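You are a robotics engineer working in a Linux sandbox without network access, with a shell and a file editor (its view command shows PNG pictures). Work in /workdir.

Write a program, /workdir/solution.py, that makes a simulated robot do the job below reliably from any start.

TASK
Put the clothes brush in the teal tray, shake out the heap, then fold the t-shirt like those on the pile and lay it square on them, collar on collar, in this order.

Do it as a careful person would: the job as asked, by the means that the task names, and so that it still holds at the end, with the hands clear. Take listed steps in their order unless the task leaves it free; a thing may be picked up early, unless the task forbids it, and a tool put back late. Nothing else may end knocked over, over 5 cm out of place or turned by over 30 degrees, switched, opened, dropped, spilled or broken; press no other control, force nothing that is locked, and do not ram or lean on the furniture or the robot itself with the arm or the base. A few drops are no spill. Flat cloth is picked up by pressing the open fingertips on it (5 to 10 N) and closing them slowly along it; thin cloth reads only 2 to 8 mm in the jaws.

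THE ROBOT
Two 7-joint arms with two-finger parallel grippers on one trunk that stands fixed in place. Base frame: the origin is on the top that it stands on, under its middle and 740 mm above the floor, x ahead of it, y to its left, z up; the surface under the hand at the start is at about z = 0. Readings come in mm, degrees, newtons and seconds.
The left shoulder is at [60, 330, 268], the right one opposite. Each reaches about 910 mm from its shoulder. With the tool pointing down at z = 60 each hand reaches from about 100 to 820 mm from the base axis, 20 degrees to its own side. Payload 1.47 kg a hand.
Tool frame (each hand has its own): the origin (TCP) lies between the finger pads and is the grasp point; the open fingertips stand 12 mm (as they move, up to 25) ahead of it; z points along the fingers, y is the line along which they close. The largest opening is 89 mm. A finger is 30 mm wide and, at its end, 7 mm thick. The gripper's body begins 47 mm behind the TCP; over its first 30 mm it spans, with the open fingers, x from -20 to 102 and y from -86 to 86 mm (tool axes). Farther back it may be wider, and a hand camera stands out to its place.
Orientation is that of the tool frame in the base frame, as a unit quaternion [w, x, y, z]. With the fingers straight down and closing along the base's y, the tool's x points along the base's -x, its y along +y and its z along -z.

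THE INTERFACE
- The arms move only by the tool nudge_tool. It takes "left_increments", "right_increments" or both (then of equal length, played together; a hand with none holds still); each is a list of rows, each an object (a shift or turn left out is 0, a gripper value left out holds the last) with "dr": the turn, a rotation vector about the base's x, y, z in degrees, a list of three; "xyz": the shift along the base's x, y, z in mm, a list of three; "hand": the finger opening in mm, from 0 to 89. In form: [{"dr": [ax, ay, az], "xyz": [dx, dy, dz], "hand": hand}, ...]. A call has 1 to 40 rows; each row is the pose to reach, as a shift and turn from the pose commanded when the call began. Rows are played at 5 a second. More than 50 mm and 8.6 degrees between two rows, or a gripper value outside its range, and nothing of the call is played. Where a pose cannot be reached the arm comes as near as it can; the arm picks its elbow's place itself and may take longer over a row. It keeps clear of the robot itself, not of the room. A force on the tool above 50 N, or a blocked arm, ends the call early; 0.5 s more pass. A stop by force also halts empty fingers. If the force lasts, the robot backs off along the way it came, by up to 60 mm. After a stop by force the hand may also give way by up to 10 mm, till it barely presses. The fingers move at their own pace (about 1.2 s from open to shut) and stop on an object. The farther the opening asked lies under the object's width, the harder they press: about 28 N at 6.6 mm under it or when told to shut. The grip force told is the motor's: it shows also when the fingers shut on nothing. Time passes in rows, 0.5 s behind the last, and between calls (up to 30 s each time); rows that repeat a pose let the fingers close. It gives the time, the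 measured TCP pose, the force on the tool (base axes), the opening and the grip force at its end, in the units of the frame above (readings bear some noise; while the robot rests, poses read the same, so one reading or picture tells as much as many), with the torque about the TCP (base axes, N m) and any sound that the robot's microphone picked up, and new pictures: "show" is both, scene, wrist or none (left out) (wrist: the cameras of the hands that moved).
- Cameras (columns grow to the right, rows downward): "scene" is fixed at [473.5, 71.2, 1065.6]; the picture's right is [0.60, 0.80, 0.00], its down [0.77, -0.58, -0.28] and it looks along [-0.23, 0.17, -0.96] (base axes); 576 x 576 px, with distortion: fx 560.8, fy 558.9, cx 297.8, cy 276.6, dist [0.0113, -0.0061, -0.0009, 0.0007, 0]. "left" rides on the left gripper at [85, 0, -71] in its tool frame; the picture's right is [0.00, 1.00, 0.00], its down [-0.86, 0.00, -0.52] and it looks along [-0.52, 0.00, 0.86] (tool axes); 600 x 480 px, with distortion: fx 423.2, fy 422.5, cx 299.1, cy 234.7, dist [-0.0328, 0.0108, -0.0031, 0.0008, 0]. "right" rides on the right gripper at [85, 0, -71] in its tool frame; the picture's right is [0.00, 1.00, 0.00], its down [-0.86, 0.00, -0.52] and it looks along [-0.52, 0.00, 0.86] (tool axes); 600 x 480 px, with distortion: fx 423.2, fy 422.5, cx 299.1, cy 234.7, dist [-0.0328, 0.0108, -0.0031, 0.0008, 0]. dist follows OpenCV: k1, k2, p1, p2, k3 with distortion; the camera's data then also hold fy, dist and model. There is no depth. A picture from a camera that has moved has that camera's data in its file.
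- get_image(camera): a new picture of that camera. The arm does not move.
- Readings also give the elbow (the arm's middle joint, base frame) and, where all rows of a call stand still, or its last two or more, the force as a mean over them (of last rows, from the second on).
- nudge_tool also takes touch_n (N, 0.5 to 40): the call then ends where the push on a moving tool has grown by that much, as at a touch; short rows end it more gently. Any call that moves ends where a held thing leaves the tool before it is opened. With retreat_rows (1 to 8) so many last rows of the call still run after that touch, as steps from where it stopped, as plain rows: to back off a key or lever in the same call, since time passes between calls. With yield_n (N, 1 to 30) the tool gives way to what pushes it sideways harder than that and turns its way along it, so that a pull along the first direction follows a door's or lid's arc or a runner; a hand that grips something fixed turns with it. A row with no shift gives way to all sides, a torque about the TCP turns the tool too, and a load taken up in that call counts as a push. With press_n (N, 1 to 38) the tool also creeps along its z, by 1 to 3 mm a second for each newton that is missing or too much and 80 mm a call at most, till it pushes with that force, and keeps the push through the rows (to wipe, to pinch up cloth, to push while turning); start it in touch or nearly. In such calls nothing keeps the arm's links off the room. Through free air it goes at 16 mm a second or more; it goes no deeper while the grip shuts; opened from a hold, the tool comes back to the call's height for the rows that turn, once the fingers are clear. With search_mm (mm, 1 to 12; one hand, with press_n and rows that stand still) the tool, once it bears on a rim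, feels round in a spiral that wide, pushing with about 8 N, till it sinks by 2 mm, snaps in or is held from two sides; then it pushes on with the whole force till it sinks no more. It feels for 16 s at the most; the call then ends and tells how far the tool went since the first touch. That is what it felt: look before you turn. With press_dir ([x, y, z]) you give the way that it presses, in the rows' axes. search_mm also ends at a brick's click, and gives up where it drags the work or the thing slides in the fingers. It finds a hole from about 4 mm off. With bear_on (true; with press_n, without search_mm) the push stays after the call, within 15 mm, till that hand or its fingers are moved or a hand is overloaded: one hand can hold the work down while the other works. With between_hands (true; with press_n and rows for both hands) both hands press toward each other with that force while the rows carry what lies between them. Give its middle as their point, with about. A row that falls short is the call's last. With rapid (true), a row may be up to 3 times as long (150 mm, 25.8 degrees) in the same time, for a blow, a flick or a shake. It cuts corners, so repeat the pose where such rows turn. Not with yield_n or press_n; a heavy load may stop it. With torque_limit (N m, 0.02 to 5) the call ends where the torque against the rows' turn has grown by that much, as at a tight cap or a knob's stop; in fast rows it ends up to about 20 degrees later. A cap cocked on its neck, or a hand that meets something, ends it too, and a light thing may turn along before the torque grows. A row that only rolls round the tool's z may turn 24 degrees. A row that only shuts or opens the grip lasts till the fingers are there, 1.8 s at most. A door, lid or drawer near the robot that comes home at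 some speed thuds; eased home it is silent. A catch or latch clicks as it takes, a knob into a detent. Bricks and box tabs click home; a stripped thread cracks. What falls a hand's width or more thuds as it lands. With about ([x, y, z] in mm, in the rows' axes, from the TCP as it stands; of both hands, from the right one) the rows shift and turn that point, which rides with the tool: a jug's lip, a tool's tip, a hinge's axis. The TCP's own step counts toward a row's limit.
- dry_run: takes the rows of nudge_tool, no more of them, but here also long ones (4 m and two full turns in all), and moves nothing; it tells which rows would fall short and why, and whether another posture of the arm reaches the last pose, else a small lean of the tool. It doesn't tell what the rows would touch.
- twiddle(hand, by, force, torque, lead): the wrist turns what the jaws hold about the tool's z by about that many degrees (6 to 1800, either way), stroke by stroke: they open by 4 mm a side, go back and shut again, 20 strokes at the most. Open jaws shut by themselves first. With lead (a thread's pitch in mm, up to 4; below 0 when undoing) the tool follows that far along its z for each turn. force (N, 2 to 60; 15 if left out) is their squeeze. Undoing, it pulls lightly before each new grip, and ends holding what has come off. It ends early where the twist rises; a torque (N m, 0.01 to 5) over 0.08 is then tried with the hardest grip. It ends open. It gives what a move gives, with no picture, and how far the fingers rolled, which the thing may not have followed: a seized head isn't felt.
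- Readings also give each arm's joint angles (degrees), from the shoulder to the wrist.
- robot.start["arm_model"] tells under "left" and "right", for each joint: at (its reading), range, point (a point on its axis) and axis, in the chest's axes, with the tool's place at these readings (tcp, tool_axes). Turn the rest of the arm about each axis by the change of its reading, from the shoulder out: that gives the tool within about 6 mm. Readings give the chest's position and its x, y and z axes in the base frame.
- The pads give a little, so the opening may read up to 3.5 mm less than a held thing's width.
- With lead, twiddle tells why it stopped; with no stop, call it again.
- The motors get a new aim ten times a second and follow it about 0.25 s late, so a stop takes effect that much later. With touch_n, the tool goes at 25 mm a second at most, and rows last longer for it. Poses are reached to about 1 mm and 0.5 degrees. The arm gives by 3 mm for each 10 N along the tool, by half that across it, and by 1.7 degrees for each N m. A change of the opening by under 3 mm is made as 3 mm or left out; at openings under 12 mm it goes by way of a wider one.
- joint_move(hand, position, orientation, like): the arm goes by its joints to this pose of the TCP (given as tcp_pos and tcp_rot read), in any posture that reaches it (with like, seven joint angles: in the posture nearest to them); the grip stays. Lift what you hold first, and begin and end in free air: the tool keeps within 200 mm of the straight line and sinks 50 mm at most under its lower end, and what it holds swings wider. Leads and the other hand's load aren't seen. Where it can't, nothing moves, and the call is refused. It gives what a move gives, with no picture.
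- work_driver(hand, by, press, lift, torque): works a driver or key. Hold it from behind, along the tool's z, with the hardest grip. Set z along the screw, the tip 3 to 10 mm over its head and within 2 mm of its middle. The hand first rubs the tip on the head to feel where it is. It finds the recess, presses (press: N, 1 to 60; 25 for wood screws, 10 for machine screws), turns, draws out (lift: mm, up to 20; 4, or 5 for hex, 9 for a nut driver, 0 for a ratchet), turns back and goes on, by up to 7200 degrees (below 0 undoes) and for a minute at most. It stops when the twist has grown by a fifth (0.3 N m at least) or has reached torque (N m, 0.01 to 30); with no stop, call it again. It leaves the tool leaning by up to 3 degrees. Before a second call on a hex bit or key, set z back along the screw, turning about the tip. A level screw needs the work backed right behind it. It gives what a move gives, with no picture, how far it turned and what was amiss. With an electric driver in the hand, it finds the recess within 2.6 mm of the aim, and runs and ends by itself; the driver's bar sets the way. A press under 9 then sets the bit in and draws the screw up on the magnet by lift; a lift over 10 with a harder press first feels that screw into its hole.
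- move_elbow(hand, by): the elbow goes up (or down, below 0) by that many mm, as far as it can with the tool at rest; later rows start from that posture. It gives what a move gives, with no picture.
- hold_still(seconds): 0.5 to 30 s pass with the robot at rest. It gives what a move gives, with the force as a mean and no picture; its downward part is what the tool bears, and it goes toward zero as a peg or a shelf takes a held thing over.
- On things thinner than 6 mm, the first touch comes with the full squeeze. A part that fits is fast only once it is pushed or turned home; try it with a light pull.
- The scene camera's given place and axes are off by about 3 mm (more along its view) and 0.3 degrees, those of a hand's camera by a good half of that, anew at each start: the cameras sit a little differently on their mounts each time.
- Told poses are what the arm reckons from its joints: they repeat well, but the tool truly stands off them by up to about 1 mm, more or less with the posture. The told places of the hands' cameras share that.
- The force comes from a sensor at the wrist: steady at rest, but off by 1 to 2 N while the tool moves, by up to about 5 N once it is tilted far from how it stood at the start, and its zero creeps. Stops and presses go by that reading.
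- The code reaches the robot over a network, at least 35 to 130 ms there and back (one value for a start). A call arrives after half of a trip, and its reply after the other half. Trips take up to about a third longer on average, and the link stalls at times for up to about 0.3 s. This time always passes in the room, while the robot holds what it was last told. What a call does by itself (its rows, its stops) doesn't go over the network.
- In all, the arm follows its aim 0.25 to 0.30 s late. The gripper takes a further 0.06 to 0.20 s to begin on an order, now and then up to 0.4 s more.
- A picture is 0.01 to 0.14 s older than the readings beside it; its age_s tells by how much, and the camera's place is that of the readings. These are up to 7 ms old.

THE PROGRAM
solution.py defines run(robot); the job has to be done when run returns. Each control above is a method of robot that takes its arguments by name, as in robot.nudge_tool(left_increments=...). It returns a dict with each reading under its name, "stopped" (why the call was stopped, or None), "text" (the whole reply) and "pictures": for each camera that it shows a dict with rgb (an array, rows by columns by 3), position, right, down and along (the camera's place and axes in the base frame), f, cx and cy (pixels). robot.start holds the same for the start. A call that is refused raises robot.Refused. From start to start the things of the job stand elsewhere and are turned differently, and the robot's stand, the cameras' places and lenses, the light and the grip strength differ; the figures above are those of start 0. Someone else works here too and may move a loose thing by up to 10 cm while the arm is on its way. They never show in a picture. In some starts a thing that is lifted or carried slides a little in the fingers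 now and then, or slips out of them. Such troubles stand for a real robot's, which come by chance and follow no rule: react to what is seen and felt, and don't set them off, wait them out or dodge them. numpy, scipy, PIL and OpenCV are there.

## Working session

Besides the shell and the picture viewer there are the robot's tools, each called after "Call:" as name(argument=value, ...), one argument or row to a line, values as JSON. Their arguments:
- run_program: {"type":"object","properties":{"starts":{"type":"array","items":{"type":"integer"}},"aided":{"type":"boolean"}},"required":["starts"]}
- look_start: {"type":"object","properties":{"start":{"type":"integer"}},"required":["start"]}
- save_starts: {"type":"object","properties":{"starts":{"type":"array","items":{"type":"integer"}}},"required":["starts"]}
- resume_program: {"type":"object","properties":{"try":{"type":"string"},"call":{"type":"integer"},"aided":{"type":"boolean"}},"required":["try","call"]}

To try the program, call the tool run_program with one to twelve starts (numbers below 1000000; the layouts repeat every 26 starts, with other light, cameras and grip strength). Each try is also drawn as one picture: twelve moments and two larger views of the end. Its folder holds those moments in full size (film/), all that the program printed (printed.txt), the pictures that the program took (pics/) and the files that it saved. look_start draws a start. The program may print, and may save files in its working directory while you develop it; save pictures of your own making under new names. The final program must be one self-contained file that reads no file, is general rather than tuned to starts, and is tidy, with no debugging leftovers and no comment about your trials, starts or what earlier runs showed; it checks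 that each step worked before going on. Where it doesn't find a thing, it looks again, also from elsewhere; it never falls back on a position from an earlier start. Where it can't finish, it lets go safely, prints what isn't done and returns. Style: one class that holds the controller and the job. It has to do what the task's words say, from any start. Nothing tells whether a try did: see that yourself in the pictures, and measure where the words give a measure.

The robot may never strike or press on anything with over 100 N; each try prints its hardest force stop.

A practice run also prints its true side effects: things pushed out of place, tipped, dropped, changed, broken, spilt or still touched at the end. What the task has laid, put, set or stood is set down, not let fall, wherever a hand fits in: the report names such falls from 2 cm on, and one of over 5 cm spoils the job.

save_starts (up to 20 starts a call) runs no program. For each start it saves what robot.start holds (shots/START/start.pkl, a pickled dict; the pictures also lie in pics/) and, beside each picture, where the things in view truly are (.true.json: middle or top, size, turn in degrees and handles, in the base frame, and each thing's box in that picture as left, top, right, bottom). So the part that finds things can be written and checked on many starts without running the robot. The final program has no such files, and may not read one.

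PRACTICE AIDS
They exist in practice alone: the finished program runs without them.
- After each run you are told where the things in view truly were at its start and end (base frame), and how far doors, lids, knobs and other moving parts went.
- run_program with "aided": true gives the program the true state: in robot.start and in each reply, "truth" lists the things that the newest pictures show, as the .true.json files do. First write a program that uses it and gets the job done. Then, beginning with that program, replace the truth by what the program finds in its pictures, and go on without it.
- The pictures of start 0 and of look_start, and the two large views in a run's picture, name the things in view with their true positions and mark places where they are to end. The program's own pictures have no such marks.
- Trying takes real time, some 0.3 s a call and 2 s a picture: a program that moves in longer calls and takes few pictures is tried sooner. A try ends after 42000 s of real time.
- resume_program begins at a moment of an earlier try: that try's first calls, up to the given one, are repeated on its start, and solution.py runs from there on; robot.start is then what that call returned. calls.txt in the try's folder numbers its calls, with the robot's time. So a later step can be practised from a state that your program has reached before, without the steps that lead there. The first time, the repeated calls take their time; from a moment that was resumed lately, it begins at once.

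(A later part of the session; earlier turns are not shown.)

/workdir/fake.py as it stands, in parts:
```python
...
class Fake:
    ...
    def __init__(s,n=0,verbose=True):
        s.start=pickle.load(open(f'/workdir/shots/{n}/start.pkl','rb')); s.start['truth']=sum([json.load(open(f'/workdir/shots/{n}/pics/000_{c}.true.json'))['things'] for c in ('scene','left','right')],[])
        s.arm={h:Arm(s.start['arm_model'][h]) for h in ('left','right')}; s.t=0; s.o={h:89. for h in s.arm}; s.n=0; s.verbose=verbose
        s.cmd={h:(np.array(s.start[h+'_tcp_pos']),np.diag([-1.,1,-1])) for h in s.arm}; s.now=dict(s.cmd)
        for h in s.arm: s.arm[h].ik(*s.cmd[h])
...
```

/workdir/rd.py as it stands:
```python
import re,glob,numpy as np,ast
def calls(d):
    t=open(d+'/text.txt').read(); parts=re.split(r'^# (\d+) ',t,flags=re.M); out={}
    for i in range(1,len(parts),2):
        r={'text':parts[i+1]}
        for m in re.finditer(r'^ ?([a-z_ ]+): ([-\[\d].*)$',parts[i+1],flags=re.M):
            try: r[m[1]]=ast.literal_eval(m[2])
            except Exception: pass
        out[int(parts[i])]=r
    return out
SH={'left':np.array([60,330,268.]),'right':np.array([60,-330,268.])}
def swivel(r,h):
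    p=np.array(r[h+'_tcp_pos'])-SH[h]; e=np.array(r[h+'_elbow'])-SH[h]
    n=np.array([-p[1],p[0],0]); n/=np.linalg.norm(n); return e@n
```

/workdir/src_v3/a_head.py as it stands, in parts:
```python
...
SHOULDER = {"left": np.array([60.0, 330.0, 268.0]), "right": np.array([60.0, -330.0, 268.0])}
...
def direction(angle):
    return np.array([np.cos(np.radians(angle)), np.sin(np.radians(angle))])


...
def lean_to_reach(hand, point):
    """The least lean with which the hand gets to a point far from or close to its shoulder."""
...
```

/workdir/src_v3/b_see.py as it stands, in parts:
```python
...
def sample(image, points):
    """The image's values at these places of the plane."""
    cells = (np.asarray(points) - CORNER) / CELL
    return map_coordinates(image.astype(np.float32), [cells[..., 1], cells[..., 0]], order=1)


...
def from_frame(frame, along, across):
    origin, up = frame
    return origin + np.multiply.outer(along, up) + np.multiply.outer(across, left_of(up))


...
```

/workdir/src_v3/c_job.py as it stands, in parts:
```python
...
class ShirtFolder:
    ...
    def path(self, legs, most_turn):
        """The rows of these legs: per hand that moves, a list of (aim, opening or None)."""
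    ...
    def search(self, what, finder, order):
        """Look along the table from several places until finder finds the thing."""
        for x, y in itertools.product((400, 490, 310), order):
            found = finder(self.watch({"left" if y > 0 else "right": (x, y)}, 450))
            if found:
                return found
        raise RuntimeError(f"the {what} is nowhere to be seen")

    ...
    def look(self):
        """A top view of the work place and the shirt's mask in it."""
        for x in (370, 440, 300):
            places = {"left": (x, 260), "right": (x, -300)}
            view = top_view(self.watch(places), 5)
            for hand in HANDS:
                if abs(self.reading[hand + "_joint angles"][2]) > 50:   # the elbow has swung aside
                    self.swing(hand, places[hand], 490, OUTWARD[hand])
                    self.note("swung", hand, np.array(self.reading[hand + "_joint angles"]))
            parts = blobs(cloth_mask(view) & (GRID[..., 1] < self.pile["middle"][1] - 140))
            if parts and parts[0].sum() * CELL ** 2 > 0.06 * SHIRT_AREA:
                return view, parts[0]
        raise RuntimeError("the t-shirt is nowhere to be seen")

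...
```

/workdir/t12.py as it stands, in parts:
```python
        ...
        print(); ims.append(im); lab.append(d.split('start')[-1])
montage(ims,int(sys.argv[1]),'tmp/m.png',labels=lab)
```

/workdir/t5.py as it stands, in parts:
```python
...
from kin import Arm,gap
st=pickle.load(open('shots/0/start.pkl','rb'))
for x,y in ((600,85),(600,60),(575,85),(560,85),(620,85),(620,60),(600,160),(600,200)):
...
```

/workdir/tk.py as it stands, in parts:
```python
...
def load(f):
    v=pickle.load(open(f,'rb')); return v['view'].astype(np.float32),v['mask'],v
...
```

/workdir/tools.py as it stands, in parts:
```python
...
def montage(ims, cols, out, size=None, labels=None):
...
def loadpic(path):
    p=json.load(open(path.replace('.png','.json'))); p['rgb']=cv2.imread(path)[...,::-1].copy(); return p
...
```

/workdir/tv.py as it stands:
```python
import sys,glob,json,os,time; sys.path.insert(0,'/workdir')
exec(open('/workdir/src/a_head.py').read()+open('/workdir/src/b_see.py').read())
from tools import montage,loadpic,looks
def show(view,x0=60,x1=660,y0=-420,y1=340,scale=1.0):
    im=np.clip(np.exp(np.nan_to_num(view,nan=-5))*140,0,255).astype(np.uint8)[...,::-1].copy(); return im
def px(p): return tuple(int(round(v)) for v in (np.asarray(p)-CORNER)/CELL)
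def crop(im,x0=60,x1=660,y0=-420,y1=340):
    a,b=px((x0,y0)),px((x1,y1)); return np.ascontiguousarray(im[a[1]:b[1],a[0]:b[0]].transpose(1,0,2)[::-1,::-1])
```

View /workdir/runs/012_start28/film.png

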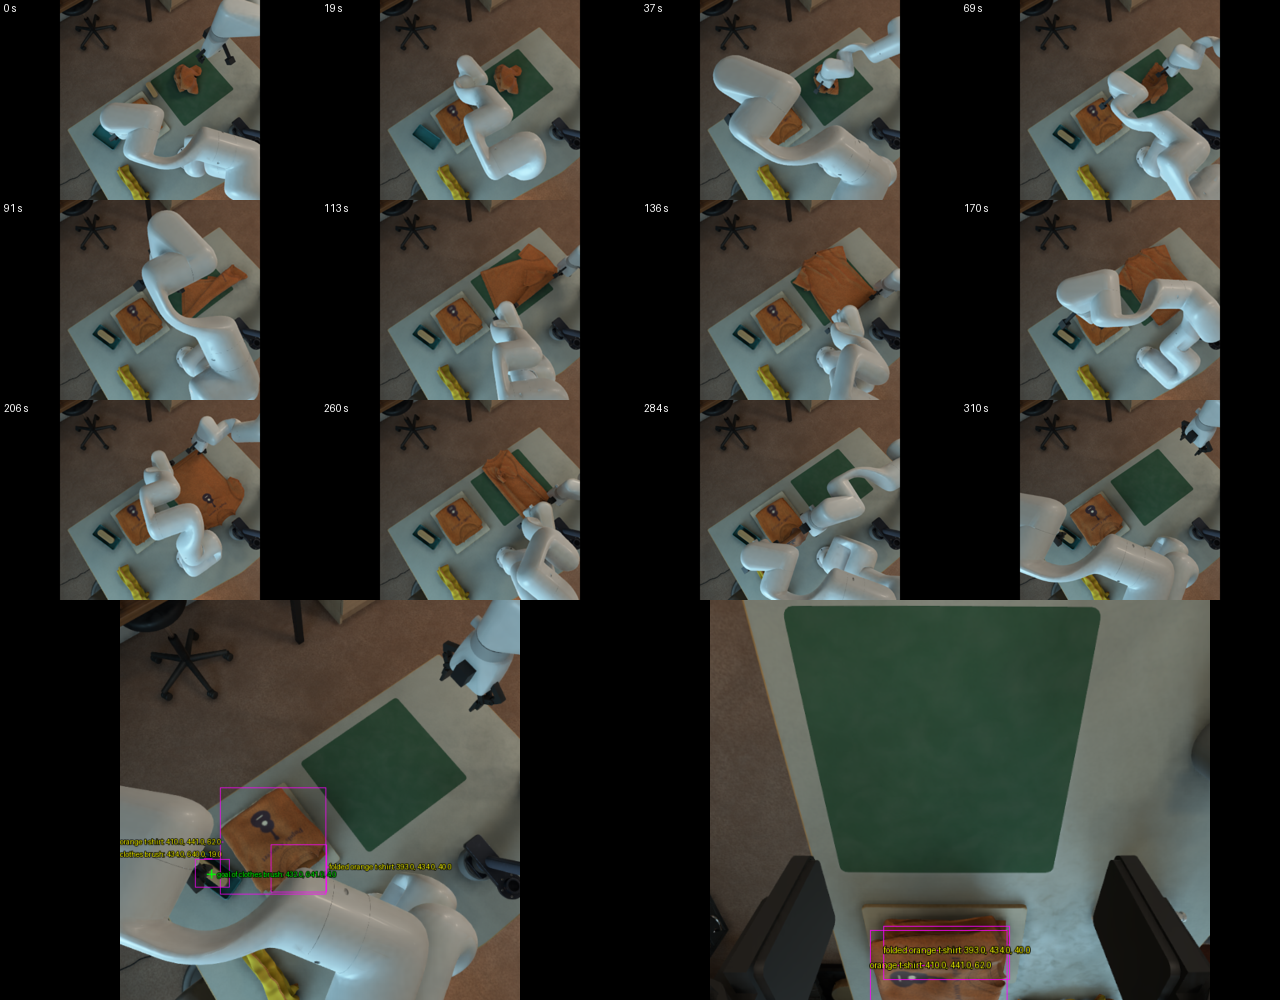

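```bash
cd /workdir && python3 - <<'E'
from rd import *
import pickle
m=pickle.load(open('shots/0/start.pkl','rb'))['arm_model']['left']; print([j['range'] for j in m['joints']] if 'joints' in m else m.keys())
for d in sorted(glob.glob('runs/012_start*')):
    C=calls(d); ks=sorted(k for k in C if 'left_tcp_pos' in C[k])
    for a,b in zip(ks,ks[1:]):
        A,B=C[a],C[b]
        if A['left_tcp_pos'][2]>480 and abs(B['left_tcp_pos'][0]-175)<4 and B['left_tcp_pos'][2]<40:
            f=lambda r,h:str(np.round(r[h+'_joint angles']).astype(int).tolist()).replace(' ','')
            print(d[-2:],b,'L',f(A,'left'),f(B,'left'),' R',f(A,'right'),f(B,'right'))
E
sed -n 1,60p kin.py
```

```text
dict_keys(['at', 'range', 'point', 'axis', 'slides', 'tcp', 'tool_axes'])
21 42 L [4,-8,19,76,3,111,-66] [34,-28,30,178,25,34,-51]  R [14,-11,6,80,1,111,-70] [38,-27,25,178,21,33,-48]
21 50 L [24,-7,4,75,0,112,-62] [43,-26,18,179,15,31,-44]  R [27,-10,-4,79,-1,111,-67] [46,-26,14,179,12,31,-42]
21 137 L [2,-8,22,77,4,111,-66] [34,-28,31,178,27,34,-52]  R [36,-11,-12,80,-2,111,-66] [53,-26,2,179,2,31,-36]
22 82 L [86,-13,-47,76,-10,112,-54] [176,77,-98,172,77,82,-85]  R [59,-13,-30,80,-6,111,-62] [67,-27,-20,179,-17,33,-25]
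23 51 L [14,-8,11,76,2,111,-65] [38,-27,24,178,20,33,-49]  R [32,-10,-8,79,-2,111,-67] [50,-26,7,179,6,32,-39]
27 54 L [32,-7,-4,76,0,111,-62] [50,-26,7,179,6,32,-39]  R [61,-13,-31,79,-7,112,-62] [71,-27,-24,178,-20,33,-23]
28 56 L [-11,-8,33,76,5,112,113] [33,-28,32,178,28,33,127]  R [7,-11,12,79,3,111,-70] [34,-27,32,178,27,33,-52]
28 64 L [88,-11,-49,75,-9,112,-53] [175,90,-94,171,83,92,-86]  R [22,-10,1,79,0,111,-67] [43,-26,19,179,17,30,-44]
28 87 L [4,-8,20,76,3,111,-65] [35,-28,30,178,26,33,-51]  R [55,-12,-26,79,-6,111,-62] [66,-26,-16,179,-14,31,-26]
29 50 L [-8,-9,29,76,5,112,-67] [34,-28,30,178,26,34,-51]  R [15,-11,5,80,1,111,-70] [40,-27,21,179,18,32,-46]
29 66 L [-8,-9,29,76,5,111,-67] [34,-28,30,178,26,33,-51]  R [-10,-12,25,79,6,112,-74] [33,-28,31,178,27,33,-52]
30 54 L [26,-8,0,77,0,111,-64] [46,-26,12,179,10,33,-42]  R [60,-13,-30,80,-7,112,-63] [69,-27,-23,178,-18,34,-25]
31 53 L [16,-7,9,76,1,112,116] [37,-27,25,178,21,33,131]  R [-12,-12,26,80,6,111,-74] [34,-28,30,178,26,34,-52]
33 67 L [51,-7,-20,75,-2,111,-59] [65,-25,-14,179,-12,30,-26]  R [-7,-11,24,79,5,112,-72] [36,-28,29,178,26,32,-51]
35 60 L [2,-8,21,76,4,111,-66] [34,-27,30,178,26,33,-52]  R [53,-12,-25,80,-5,111,-63] [63,-26,-13,179,-11,31,-28]
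35 77 L [-7,-9,28,77,5,111,-68] [34,-28,29,178,25,34,-52]  R [59,-13,-30,80,-7,111,-62] [68,-27,-21,178,-19,33,-24]
37 65 L [-38,45,128,71,-46,130,-23] [-105,27,151,178,-25,32,-19]  R [13,-10,7,79,2,111,111] [40,-26,23,178,21,31,132]
39 63 L [46,-7,-15,76,-2,111,-60] [58,-26,-5,179,-5,30,-32]  R [-33,-15,42,79,11,112,102] [34,-28,32,178,28,33,128]
"""offline arm model (development only)"""
import numpy as np, pickle
from scipy.spatial.transform import Rotation as Rot
def rv(a,t):
    K=np.array([[0,-a[2],a[1]],[a[2],0,-a[0]],[-a[1],a[0],0]]); return np.eye(3)+np.sin(t)*K+(1-np.cos(t))*K@K
class Arm:
    def __init__(s,m):
        s.at=np.radians(m['at']); s.lo,s.hi=np.radians(m['range']).T; s.P=np.array(m['point'])+[0,0,268]
        s.A=np.array(m['axis']); s.A/=np.linalg.norm(s.A,axis=1)[:,None]; s.tcp=np.array(m['tcp'])+[0,0,268]; s.R0=Rot.from_matrix(np.array(m['tool_axes']).T).as_matrix(); s.q=s.at.copy()
    def fk(s,q):
        R=np.eye(3); t=np.zeros(3); ps=[];ax=[]
        for i in range(7):
            ps.append(R@s.P[i]+t); ax.append(R@s.A[i]); M=rv(s.A[i],q[i]-s.at[i]); t=t+R@(s.P[i]-M@s.P[i]); R=R@M
        return R@s.tcp+t,R@s.R0,np.array(ps),np.array(ax)
    def ik(s,p,R,it=30):
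        q=s.q.copy()
        for k in range(it):
            x,M,ps,ax=s.fk(q); e=np.r_[p-x,200*Rot.from_matrix(R@M.T).as_rotvec()]
            if np.linalg.norm(e)<0.3 and k>1: break
            J=np.r_[np.cross(ax,x-ps).T,200*ax.T]; Ji=J.T@np.linalg.inv(J@J.T+25*np.eye(6))
            n=np.zeros(7); n[2]=-0.3*q[2]
            dq=Ji@e+(np.eye(7)-Ji@J)@n*(k<4); dq*=min(1,0.3/(np.abs(dq).max()+1e-9)); q=np.clip(q+dq,s.lo,s.hi)
        s.q=q; x,M,ps,ax=s.fk(q); s.pts=np.r_[ps[[1,3,5,6]],[x-47*M[:,2]],[x]]; s.cam=x+M@[85,0,-71]
        return x,M,np.linalg.norm(p-x),np.degrees(Rot.from_matrix(R@M.T).magnitude())
def gap(a,b):
    def smp(arm):
        P=[];r=[]
        for i,rad in enumerate([65,55,50,50,22]):
            for t in np.linspace(0,1,7): P.append(arm.pts[i]*(1-t)+arm.pts[i+1]*t); r.append(rad)
        P.append(arm.cam); r.append(25); return np.array(P),np.array(r)
    A,ra=smp(a);B,rb=smp(b); return (np.linalg.norm(A[:,None]-B[None],axis=2)-ra[:,None]-rb[None]).min()
```

```bash
cd /workdir && python3 - <<'E'
from tv import *
from rd import calls
rows=[]
for n in range(26):
    T=sum([json.load(open(f'shots/{n}/pics/000_{c}.true.json'))['things'] for c in ('scene','left','right')],[])
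    P=[t for t in T if t['name'].startswith('folded')]
    if not P: continue
    p=max(P,key=lambda t:t['centre'][2]); fr=(np.array(p['centre'][:2])+(3,1),direction(p['yaw']-90))
    rows.append((n,p['centre'][:2],p['yaw'],[(round(np.linalg.norm(from_frame(fr,a,-82)-SHOULDER['right'][:2])),round(np.linalg.norm(lean_to_reach('right',np.r_[from_frame(fr,a,-82),z])))) for a,z in ((65,86),(85,86),(105,78),(125,78))]))
for r in sorted(rows,key=lambda r:-r[3][-1][0])[:10]: print(*r)
for n in (30,27,37):
    C=calls(f'runs/012_start{n}')
    for k,r in C.items():
        if 'right_tcp_pos' in r and r['right_tcp_pos'][1]>300 and r['right_tcp_pos'][2]<160:
            w,x,y,z=r['right_tcp_rot']; R=Rotation.from_quat([x,y,z,w]); f=R.apply([0,0,1]); print(n,k,np.round(r['right_tcp_pos']),'lean',round(np.degrees(np.arccos(-f[2]))),'ytilt',round(np.degrees(np.arcsin(R.apply([0,1,0])[2]))),'J4',r['right_joint angles'][3],r['right_force'],r['left_force'],r['right_opening'])
E
```

```text
16 [428.0, 441.0] 98.0 [(830, 35), (843, 39), (857, 45), (871, 53)]
4 [437.0, 444.0] 94.0 [(831, 35), (843, 39), (855, 44), (868, 51)]
21 [417.0, 452.0] 96.0 [(830, 35), (843, 39), (855, 44), (868, 51)]
11 [411.0, 459.0] 93.0 [(828, 34), (839, 38), (851, 42), (863, 48)]
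1 [425.0, 436.0] 94.0 [(817, 31), (829, 34), (842, 39), (854, 44)]
8 [396.0, 442.0] 97.0 [(813, 29), (825, 33), (838, 37), (851, 42)]
23 [418.0, 450.0] 90.0 [(819, 31), (829, 34), (840, 38), (851, 42)]
6 [378.0, 445.0] 98.0 [(808, 28), (820, 32), (833, 36), (846, 40)]
13 [371.0, 456.0] 96.0 [(811, 29), (822, 32), (834, 36), (846, 40)]
0 [374.0, 460.0] 91.0 [(807, 28), (817, 31), (827, 34), (838, 37)]
30 80 [488. 350. 107.] lean 30 ytilt -16 J4 58.8 [-0.7, 1.7, -0.7] [-0.3, -1.4, -0.2] 8.0
30 82 [544. 351.  96.] lean 42 ytilt -24 J4 57.6 [-1.2, 0.1, 0.1] [-0.3, 0.1, -0.2] 40.0
30 83 [544. 351. 148.] lean 42 ytilt -24 J4 58.6 [-0.6, 0.2, -0.8] [-0.3, 0.1, -0.8] 40.0
30 86 [505. 367.  93.] lean 38 ytilt -21 J4 57.9 [-1.4, -0.1, 2.7] [-0.1, 0.2, 0.0] 30.0
30 87 [505. 367.  93.] lean 38 ytilt -21 J4 57.9 [-1.5, 0.1, 3.0] [-0.1, 0.1, -0.1] 30.0
30 88 [505. 367.  93.] lean 38 ytilt -21 J4 57.9 [-1.4, 0.1, 3.0] [0.0, 0.1, 0.8] 30.0
30 89 [505. 367.  93.] lean 38 ytilt -21 J4 57.9 [-1.3, 0.2, 3.0] [0.1, 0.0, 2.5] 30.0
30 90 [535. 369. 146.] lean 47 ytilt -26 J4 60.3 [-0.6, 0.5, -0.5] [-0.1, 0.2, -0.1] 30.0
27 79 [473. 338. 128.] lean 25 ytilt -14 J4 59.0 [-0.8, 1.0, 0.0] [-0.6, -1.0, 0.3] 7.0
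27 81 [545. 338.  98.] lean 38 ytilt -22 J4 58.5 [-1.1, 0.2, -0.2] [-0.3, 0.1, 0.4] 40.3
27 82 [545. 338. 150.] lean 38 ytilt -22 J4 58.5 [-0.7, 0.1, -0.1] [-0.5, 0.1, -0.1] 40.3
27 85 [501. 353.  91.] lean 34 ytilt -19 J4 59.7 [-0.6, -0.2, 1.5] [-0.5, 0.1, 0.3] 30.0
27 86 [501. 354.  89.] lean 34 ytilt -19 J4 59.6 [-1.2, -0.5, 3.9] [-0.3, -0.1, 0.5] 30.0
27 87 [501. 353.  89.] lean 34 ytilt -19 J4 59.6 [-1.0, -0.5, 3.8] [-0.2, -0.1, 1.0] 30.0
27 88 [501. 353.  89.] lean 34 ytilt -19 J4 59.6 [-1.2, -0.5, 3.7] [0.1, 0.0, 2.3] 30.0
27 89 [546. 347. 149.] lean 41 ytilt -24 J4 58.7 [-0.7, 0.1, 0.3] [-0.6, 0.1, 0.3] 30.0
37 92 [474. 370.  89.] lean 33 ytilt -17 J4 59.9 [-3.4, 0.8, 4.1] [-2.5, -2.3, 3.3] 8.1
37 94 [492. 368.  89.] lean 36 ytilt -19 J4 60.1 [-2.6, -1.8, 4.6] [-0.4, 0.0, -0.1] 39.9
37 95 [492. 368.  89.] lean 36 ytilt -19 J4 60.1 [-2.5, -1.8, 4.5] [-0.4, 0.0, 0.3] 39.9
37 96 [492. 368.  89.] lean 36 ytilt -19 J4 60.1 [-2.4, -1.7, 4.2] [-0.3, -0.1, 2.6] 39.9
37 97 [514. 367. 148.] lean 41 ytilt -22 J4 61.2 [-1.3, -0.7, 0.1] [-0.4, 0.2, -0.4] 39.9
37 100 [482. 377.  92.] lean 37 ytilt -19 J4 60.3 [-2.0, -1.1, 2.8] [-0.3, -0.2, -0.3] 29.7
37 101 [482. 377.  92.] lean 37 ytilt -19 J4 60.3 [-1.9, -1.1, 3.1] [0.2, -0.2, -0.2] 29.7
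37 102 [482. 377.  92.] lean 37 ytilt -19 J4 60.3 [-1.7, -1.1, 3.1] [-0.3, -0.3, 1.0] 29.7
37 103 [482. 377.  92.] lean 37 ytilt -19 J4 60.3 [-1.8, -1.2, 3.0] [-0.5, -0.6, 3.7] 29.7
37 104 [512. 382. 147.] lean 45 ytilt -23 J4 59.6 [-1.4, -0.9, 0.9] [-0.4, -0.1, -0.5] 29.7
```

```bash
cd /workdir && for n in 21 29 22 37; do echo == $n; awk '/open\?/{buf=""} {buf=buf"\n"$0} /packet/{print buf; exit}' runs/012_start$n/log.txt | grep -v "swung\|sides\|^$" | cut -c1-140; done; python3 - <<'E'
from tv import *
import pickle
def local(view,fr,k,lo,hi,w):
    a,b=np.meshgrid(np.arange(hi,lo,-1/k),np.arange(w,-w,-1/k),indexing='ij'); P=from_frame(fr,a,b)
    im=np.dstack([sample(np.nan_to_num(view[...,c],nan=-5),P) for c in range(3)]); return np.clip(np.exp(im)*170,0,255).astype(np.uint8)[...,::-1].copy()
ims=[];lab=[]
for n in (21,29,37,28):
    vs=[pickle.load(open(f,'rb')) for f in sorted(glob.glob(f'runs/012_start{n}/v*.pkl'))]; i=[v['what'] for v in vs].index('side')
    for v in vs[i-1:i+2]:
        fr=[r for r in v['rest'] if isinstance(r,tuple)][0]; ims.append(local(v['view'].astype(np.float32),fr,0.5,-30,520,280)); lab.append(str(n))
montage(ims,6,'tmp/m.png',labels=lab)
E
```

```text
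== 21
#52 132/3395 open? 0 (7 6 10) 0.4 | l [369,260,490] o88.8 Fz0.0 r [370,-300,491] o88.3 Fz0.0
#53 137/3438 pressed | l [503,221,3] o40.0 Fz6.9 r [140,162,2] o40.4 Fz6.3
#54 139/3515 pinched | l [504,201,4] o4.0 Fz8.1 r [140,144,3] o3.6 Fz6.7
#55 142/3636 landed | l [503,24,11] o3.6 Fz1.5 r [141,81,9] o3.6 Fz2.2
#58 150/3749 side v07 ([126,-2] [1,0.01]) | l [371,259,490] o88.3 Fz0.2 r [370,-300,490] o88.3 Fz0.0
#59 153/3782 pressed | l [152,-169,2] o40.4 Fz7.3 r [520,-201,3] o40.4 Fz5.5
#60 155/3867 pinched | l [152,-150,3] o3.6 Fz5.3 r [521,-182,4] o3.6 Fz8.0
#61 157/3989 landed | l [151,-81,10] o3.6 Fz3.1 r [517,-41,17] o3.6 Fz0.2
#63 162/4121 side v08 ([126,-2] [1,0.01]) | l [370,260,489] o88.8 Fz0.0 r [370,-300,490] o88.3 Fz0.0
#64 165/4168 pressed | l [126,81,5] o44.4 Fz4.6 r [128,-72,5] o44.4 Fz7.0
#65 167/4267 pinched | l [148,80,6] o2.9 Fz8.7 r [150,-70,6] o1.9 Fz9.9
#66 171/4456 landed | l [563,85,20] o2.4 Fz0.4 r [561,-68,19] o1.9 Fz0.8
#68 177/4542 packet v09 ([126,-2] [1,0.01]) | l [370,260,491] o88.8 Fz0.0 r [371,-300,489] o88.8 Fz0.0
== 29
#68 179/4845 open? 0 (4 3 11) 0.0 | l [370,260,490] o88.8 Fz0.0 r [370,-300,490] o88.8 Fz0.0
#69 183/4883 pressed | l [526,203,3] o40.0 Fz6.2 r [156,162,2] o40.4 Fz4.5
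#70 185/4963 pinched | l [527,184,4] o3.6 Fz9.2 r [157,144,3] o2.4 Fz3.8
#71 188/5073 landed | l [526,41,9] o3.6 Fz1.1 r [156,77,10] o2.4 Fz0.7
#73 193/5167 side v09 ([145,-2] [1,0.01]) | l [370,260,489] o88.8 Fz0.0 r [370,-300,490] o88.4 Fz0.0
#74 196/5205 pressed | l [160,-167,2] o40.4 Fz4.5 r [546,-206,3] o40.4 Fz5.5
#75 198/5285 pinched | l [160,-149,3] o2.8 Fz5.5 r [546,-188,4] o3.2 Fz6.9
#76 200/5389 landed | l [159,-81,10] o2.8 Fz2.5 r [544,-33,17] o3.2 Fz0.4
#79 208/5496 side v10 ([145,-2] [1,0.01]) | l [370,261,490] o88.8 Fz0.1 r [369,-300,490] o88.8 Fz-0.3
#80 212/5540 pressed | l [145,89,4] o44.4 Fz2.4 r [148,-67,5] o44.8 Fz7.4
#81 214/5621 pinched | l [168,89,4] o3.2 Fz6.3 r [170,-66,6] o3.2 Fz9.6
#82 218/5810 landed | l [579,93,19] o3.2 Fz0.4 r [584,-65,20] o3.2 Fz0.2
#84 223/5910 packet v11 ([145,-2] [1,0.01]) | l [370,259,490] o88.8 Fz0.0 r [370,-301,490] o88.8 Fz0.0
== 22
#89 218/6364 open? 0 (5 6 6) 0.0 | l [370,260,490] o88.8 Fz0.2 r [370,-299,490] o88.3 Fz-0.1
#90 222/6399 pressed | l [546,204,4] o40.4 Fz6.0 r [158,164,2] o40.4 Fz4.9
#91 224/6467 pinched | l [546,186,4] o4.0 Fz7.1 r [158,146,2] o3.1 Fz4.7
#92 226/6545 landed | l [543,39,11] o4.0 Fz1.1 r [158,84,10] o3.1 Fz1.5
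#94 230/6628 side v10 ([145,2] [1,-0.01]) | l [369,260,490] o88.8 Fz0.0 r [370,-300,490] o88.8 Fz0.0
#95 234/6663 pressed | l [154,-164,2] o40.8 Fz4.4 r [525,-206,3] o40.8 Fz6.0
#96 235/6733 pinched | l [155,-146,3] o2.9 Fz4.4 r [526,-187,4] o4.0 Fz8.1
#97 238/6813 landed | l [155,-77,10] o2.9 Fz1.0 r [525,-35,17] o4.0 Fz0.1
#99 242/6882 side v11 ([145,2] [1,-0.01]) | l [370,260,491] o88.8 Fz0.0 r [370,-300,490] o88.8 Fz0.0
#100 245/6912 pressed | l [147,84,4] o43.6 Fz3.1 r [145,-93,3] o43.9 Fz2.9
#101 247/6985 pinched | l [168,82,5] o4.0 Fz6.5 r [167,-93,4] o3.1 Fz6.7
#102 251/7104 landed | l [583,81,19] o3.6 Fz1.1 r [583,-96,19] o3.1 Fz0.7
#104 255/7181 packet v12 ([145,2] [1,-0.01]) | l [370,260,490] o88.8 Fz0.0 r [371,-300,490] o88.8 Fz0.0
== 37
#68 161/4142 open? 0 (6 6 11) 0.0 | l [370,260,490] o88.8 Fz0.0 r [370,-300,490] o88.8 Fz0.0
#69 165/4181 pressed | l [536,210,3] o40.5 Fz6.4 r [157,169,2] o40.5 Fz4.1
#70 167/4263 pinched | l [537,192,4] o3.3 Fz7.4 r [157,150,3] o3.3 Fz4.3
#71 169/4343 landed | l [537,50,11] o3.3 Fz1.5 r [158,83,10] o3.3 Fz1.5
#73 174/4426 side v07 ([144,4] [1,0.01]) | l [369,260,490] o88.8 Fz0.0 r [370,-300,490] o88.8 Fz0.0
#74 176/4457 pressed | l [161,-154,2] o39.6 Fz3.6 r [504,-243,2] o40.5 Fz3.9
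#75 178/4530 pinched | l [161,-136,3] o3.3 Fz4.8 r [505,-223,2] o3.3 Fz6.3
#76 182/4699 landed | l [160,-81,10] o3.3 Fz2.4 r [500,19,18] o3.3 Fz0.0
#78 186/4786 side v08 ([144,4] [1,0.01]) | l [370,260,490] o88.5 Fz0.0 r [370,-301,490] o88.8 Fz0.0
#80 190/4841 pressed | l [141,89,3] o44.7 Fz7.5 r [142,-78,4] o43.5 Fz2.7
#81 192/4910 pinched | l [162,88,4] o3.6 Fz9.1 r [164,-77,5] o3.9 Fz4.8
#82 196/5093 landed | l [579,96,20] o3.6 Fz0.6 r [580,-71,20] o3.9 Fz0.8
#84 201/5197 packet v09 ([144,4] [1,0.01]) | l [370,260,491] o88.8 Fz0.0 r [370,-300,490] o88.8 Fz0.0
```

View /workdir/tmp/m.png

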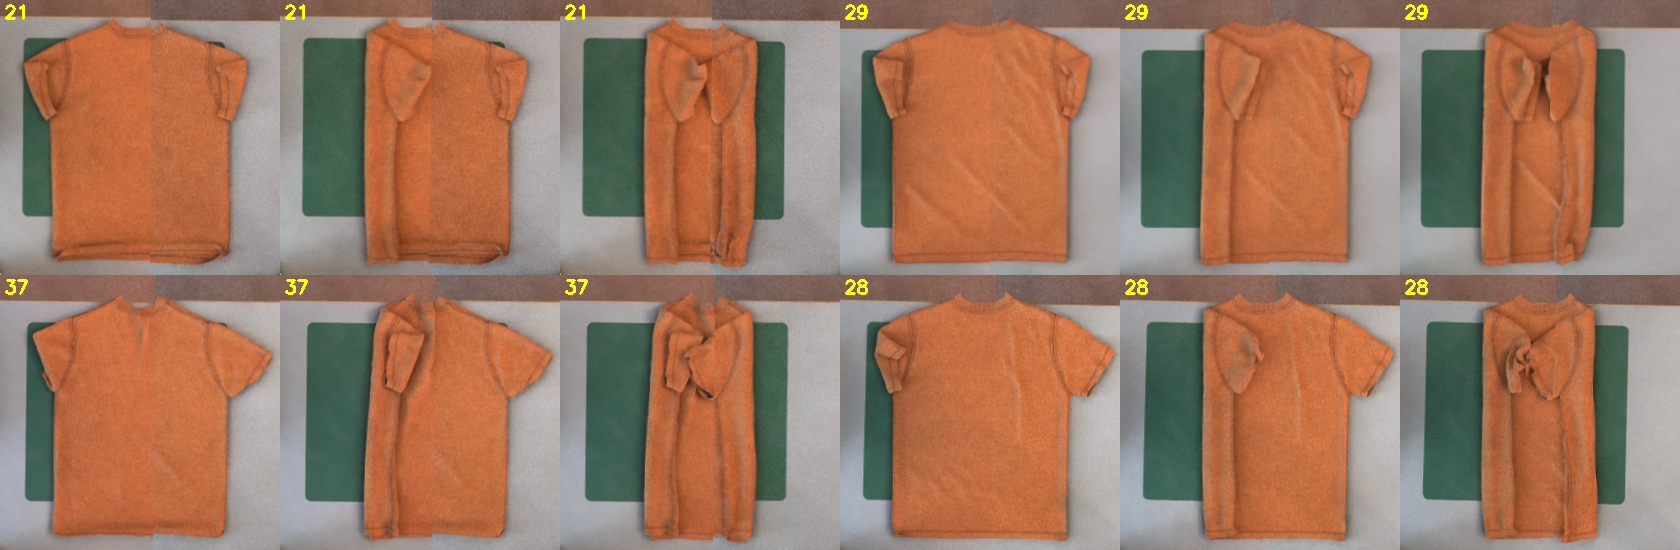

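```bash
cd /workdir && for n in 21 28 29 33 22 37 23 30 35 31 39 27; do echo -n "$n: "; grep -m3 " landed " runs/012_start$n/log.txt | sed 's/.*| //' | awk '{printf "L%s %s %s R%s %s %s ;  ",$2,$3,$4,$6,$7,$8}'; echo; done
```

```text
21: L[503,24,11] o3.6 Fz1.5 R[141,81,9] o3.6 Fz2.2 ;  L[151,-81,10] o3.6 Fz3.1 R[517,-41,17] o3.6 Fz0.2 ;  L[563,85,20] o2.4 Fz0.4 R[561,-68,19] o1.9 Fz0.8 ;  
28: L[504,49,11] o3.3 Fz2.5 R[157,78,10] o3.3 Fz1.5 ;  L[152,-81,9] o3.3 Fz1.4 R[506,20,18] o3.3 Fz0.4 ;  L[580,99,19] o3.6 Fz0.9 R[583,-80,19] o3.3 Fz0.7 ;  
29: L[526,41,9] o3.6 Fz1.1 R[156,77,10] o2.4 Fz0.7 ;  L[159,-81,10] o2.8 Fz2.5 R[544,-33,17] o3.2 Fz0.4 ;  L[579,93,19] o3.2 Fz0.4 R[584,-65,20] o3.2 Fz0.2 ;  
33: L[551,37,11] o3.6 Fz2.2 R[164,83,9] o3.2 Fz2.7 ;  L[161,-77,10] o3.6 Fz2.0 R[536,-34,17] o4.0 Fz0.3 ;  L[587,84,19] o3.6 Fz1.0 R[588,-84,19] o3.6 Fz0.4 ;  
22: L[543,39,11] o4.0 Fz1.1 R[158,84,10] o3.1 Fz1.5 ;  L[155,-77,10] o2.9 Fz1.0 R[525,-35,17] o4.0 Fz0.1 ;  L[583,81,19] o3.6 Fz1.1 R[583,-96,19] o3.1 Fz0.7 ;  
37: L[537,50,11] o3.3 Fz1.5 R[158,83,10] o3.3 Fz1.5 ;  L[160,-81,10] o3.3 Fz2.4 R[500,19,18] o3.3 Fz0.0 ;  L[579,96,20] o3.6 Fz0.6 R[580,-71,20] o3.9 Fz0.8 ;  
23: L[549,7,10] o3.5 Fz0.4 R[172,75,9] o2.9 Fz1.3 ;  L[166,-88,10] o3.3 Fz2.2 R[528,-59,18] o4.4 Fz0.5 ;  L[600,64,20] o3.3 Fz0.8 R[595,-101,19] o2.4 Fz0.5 ;  
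30: L[525,44,10] o3.6 Fz0.5 R[155,79,9] o2.8 Fz0.4 ;  L[154,-72,9] o2.8 Fz0.6 R[535,-29,17] o3.6 Fz0.3 ;  L[584,98,20] o3.6 Fz0.6 R[588,-74,19] o2.4 Fz0.7 ;  
35: L[534,47,10] o3.6 Fz0.9 R[160,80,10] o2.4 Fz0.9 ;  L[156,-66,10] o3.6 Fz0.6 R[521,-11,17] o2.4 Fz0.6 ;  L[591,94,19] o3.6 Fz0.1 R[590,-78,19] o3.6 Fz0.4 ;  
31: L[539,28,11] o3.1 Fz0.5 R[166,77,10] o2.7 Fz1.8 ;  L[164,-72,10] o3.1 Fz3.0 R[544,-16,17] o3.9 Fz0.6 ;  L[596,89,20] o3.9 Fz0.3 R[600,-75,18] o3.5 Fz0.2 ;  
39: L[520,-25,11] o3.2 Fz1.2 R[172,80,10] o2.9 Fz1.3 ;  L[168,-73,10] o3.5 Fz1.8 R[550,-46,17] o4.1 Fz0.1 ;  L[606,74,19] o5.2 Fz0.3 R[597,-95,19] o3.2 Fz1.2 ;  
27: L[542,26,10] o3.7 Fz1.9 R[163,91,9] o3.7 Fz2.4 ;  L[154,-70,9] o2.2 Fz1.9 R[532,-54,17] o3.7 Fz0.0 ;  L[592,74,19] o3.3 Fz0.4 R[581,-92,19] o3.3 Fz0.5 ;  
```

```bash
cd /workdir && python3 - <<'E'
from rd import *
for n in (37,39):
    C=calls(f'runs/012_start{n}')
    for k in range(4,30):
        r=C[k]
        if 'left_tcp_pos' not in r: continue
        ex=[l[:90] for l in r['text'].split('\n') if re.search('stopped|sound|heard|thud',l)]
        print(n,k,r.get('t'),np.round(r['left_tcp_pos']).tolist(),r['left_opening'],r['left_force'][2],*ex)
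E
python3 - <<'E'
import sys; sys.path.insert(0,'/workdir')
from tv import *
ims=[];lab=[]
for n in (37,39):
    for f in sorted(glob.glob(f'/workdir/runs/012_start{n}/pics/*_left.png'))[1:22]:
        p=loadpic(f)
        if p['position'][2]<330: ims.append(cv2.resize(cv2.convertScaleAbs(np.asarray(p['rgb'])[...,::-1],alpha=1.4),(300,240),interpolation=cv2.INTER_AREA)); lab.append(f'{n} '+f[-12:-9])
montage(ims,5,'/workdir/tmp/m.png',labels=lab)
E
```

```text
37 4 10.5 [400.0, 420.0, 475.0] 88.8 0.1
37 5 12.5 [460.0, 255.0, 175.0] 69.9 0.0
37 6 13.8 [461.0, 254.0, 66.0] 69.9 0.2
37 7 15.5 [461.0, 255.0, 38.0] 69.9 0.2
37 8 17.1 [460.0, 254.0, 37.0] 33.9 0.2
37 9 18.4 [461.0, 255.0, 134.0] 24.9 0.6 stopped in row 3 (left hand): the held thing left the tool; the commanded pose is now the 
37 10 20.7 [400.0, 680.0, 475.0] 88.8 0.2
37 11 22.6 [400.0, 420.0, 474.0] 88.8 0.0
37 12 24.6 [458.0, 259.0, 175.0] 69.9 0.1
37 13 25.9 [460.0, 257.0, 66.0] 69.9 0.1
37 14 27.6 [460.0, 257.0, 38.0] 69.9 0.1
37 15 29.2 [459.0, 257.0, 37.0] 33.9 0.0
37 16 30.4 [460.0, 257.0, 135.0] 24.9 0.1 stopped in row 3 (left hand): the held thing left the tool; the commanded pose is now the 
37 17 32.7 [400.0, 680.0, 475.0] 88.8 -0.1
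37 18 34.6 [400.0, 420.0, 474.0] 88.8 0.2
37 19 36.8 [460.0, 257.0, 174.0] 69.6 -0.2
37 20 38.0 [460.0, 257.0, 66.0] 69.6 0.1
37 21 39.8 [460.0, 256.0, 38.0] 69.6 0.3
37 22 41.9 [460.0, 256.0, 38.0] 33.9 0.4
37 23 43.2 [460.0, 256.0, 135.0] 33.9 -0.1
37 24 45.2 [479.0, 522.0, 255.0] 33.9 -0.4
37 25 47.0 [435.0, 645.0, 70.0] 33.9 -0.3
37 26 48.9 [436.0, 644.0, 46.0] 33.9 0.5 stopped in row 4 (left hand): the force on the tool changed by as much as was asked; the c
37 27 50.5 [435.0, 645.0, 85.0] 45.9 -0.2
37 28 52.9 [400.0, 681.0, 475.0] 88.8 0.2
37 29 54.9 [370.0, 259.0, 515.0] 88.8 0.3
39 4 10.0 [400.0, 420.0, 475.0] 88.7 0.0
39 5 12.7 [538.0, 265.0, 174.0] 69.9 -0.1
39 6 13.9 [536.0, 262.0, 66.0] 69.9 0.1
39 7 15.7 [536.0, 262.0, 38.0] 69.9 0.1
39 8 17.3 [536.0, 262.0, 38.0] 33.9 0.5
39 9 18.5 [536.0, 262.0, 135.0] 24.9 0.0 stopped in row 3 (left hand): the held thing left the tool; the commanded pose is now the 
39 10 21.1 [400.0, 680.0, 474.0] 88.7 0.0
39 11 23.0 [400.0, 420.0, 474.0] 88.7 0.1
39 12 25.5 [536.0, 266.0, 175.0] 69.9 0.1
39 13 26.7 [533.0, 263.0, 66.0] 69.9 0.0
39 14 28.4 [534.0, 263.0, 48.0] 69.9 1.3 stopped in row 3 (left hand): the force on the tool changed by as much as was asked; the c
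39 15 31.0 [400.0, 680.0, 475.0] 88.7 0.3
39 16 32.9 [400.0, 419.0, 474.0] 88.7 0.3
39 17 35.5 [552.0, 207.0, 174.0] 69.9 -0.2
39 18 36.8 [550.0, 204.0, 67.0] 69.9 0.2
39 19 38.5 [550.0, 204.0, 38.0] 69.9 0.4
39 20 40.1 [550.0, 205.0, 38.0] 33.9 0.1
39 21 41.5 [550.0, 204.0, 135.0] 33.9 -0.2
39 22 44.2 [483.0, 522.0, 255.0] 33.9 -0.4
39 23 46.9 [436.0, 641.0, 71.0] 33.9 -0.6
39 24 48.8 [436.0, 641.0, 46.0] 33.9 0.8 stopped in row 4 (left hand): the force on the tool changed by as much as was asked; the c
39 25 50.4 [436.0, 642.0, 85.0] 46.1 -0.2
39 26 52.8 [400.0, 681.0, 475.0] 88.4 0.1
39 27 54.8 [370.0, 259.0, 515.0] 88.7 -0.1
39 28 57.3 [371.0, 419.0, 514.0] 88.4 0.2
39 29 61.2 [371.0, 419.0, 514.0] 88.7 0.3
```

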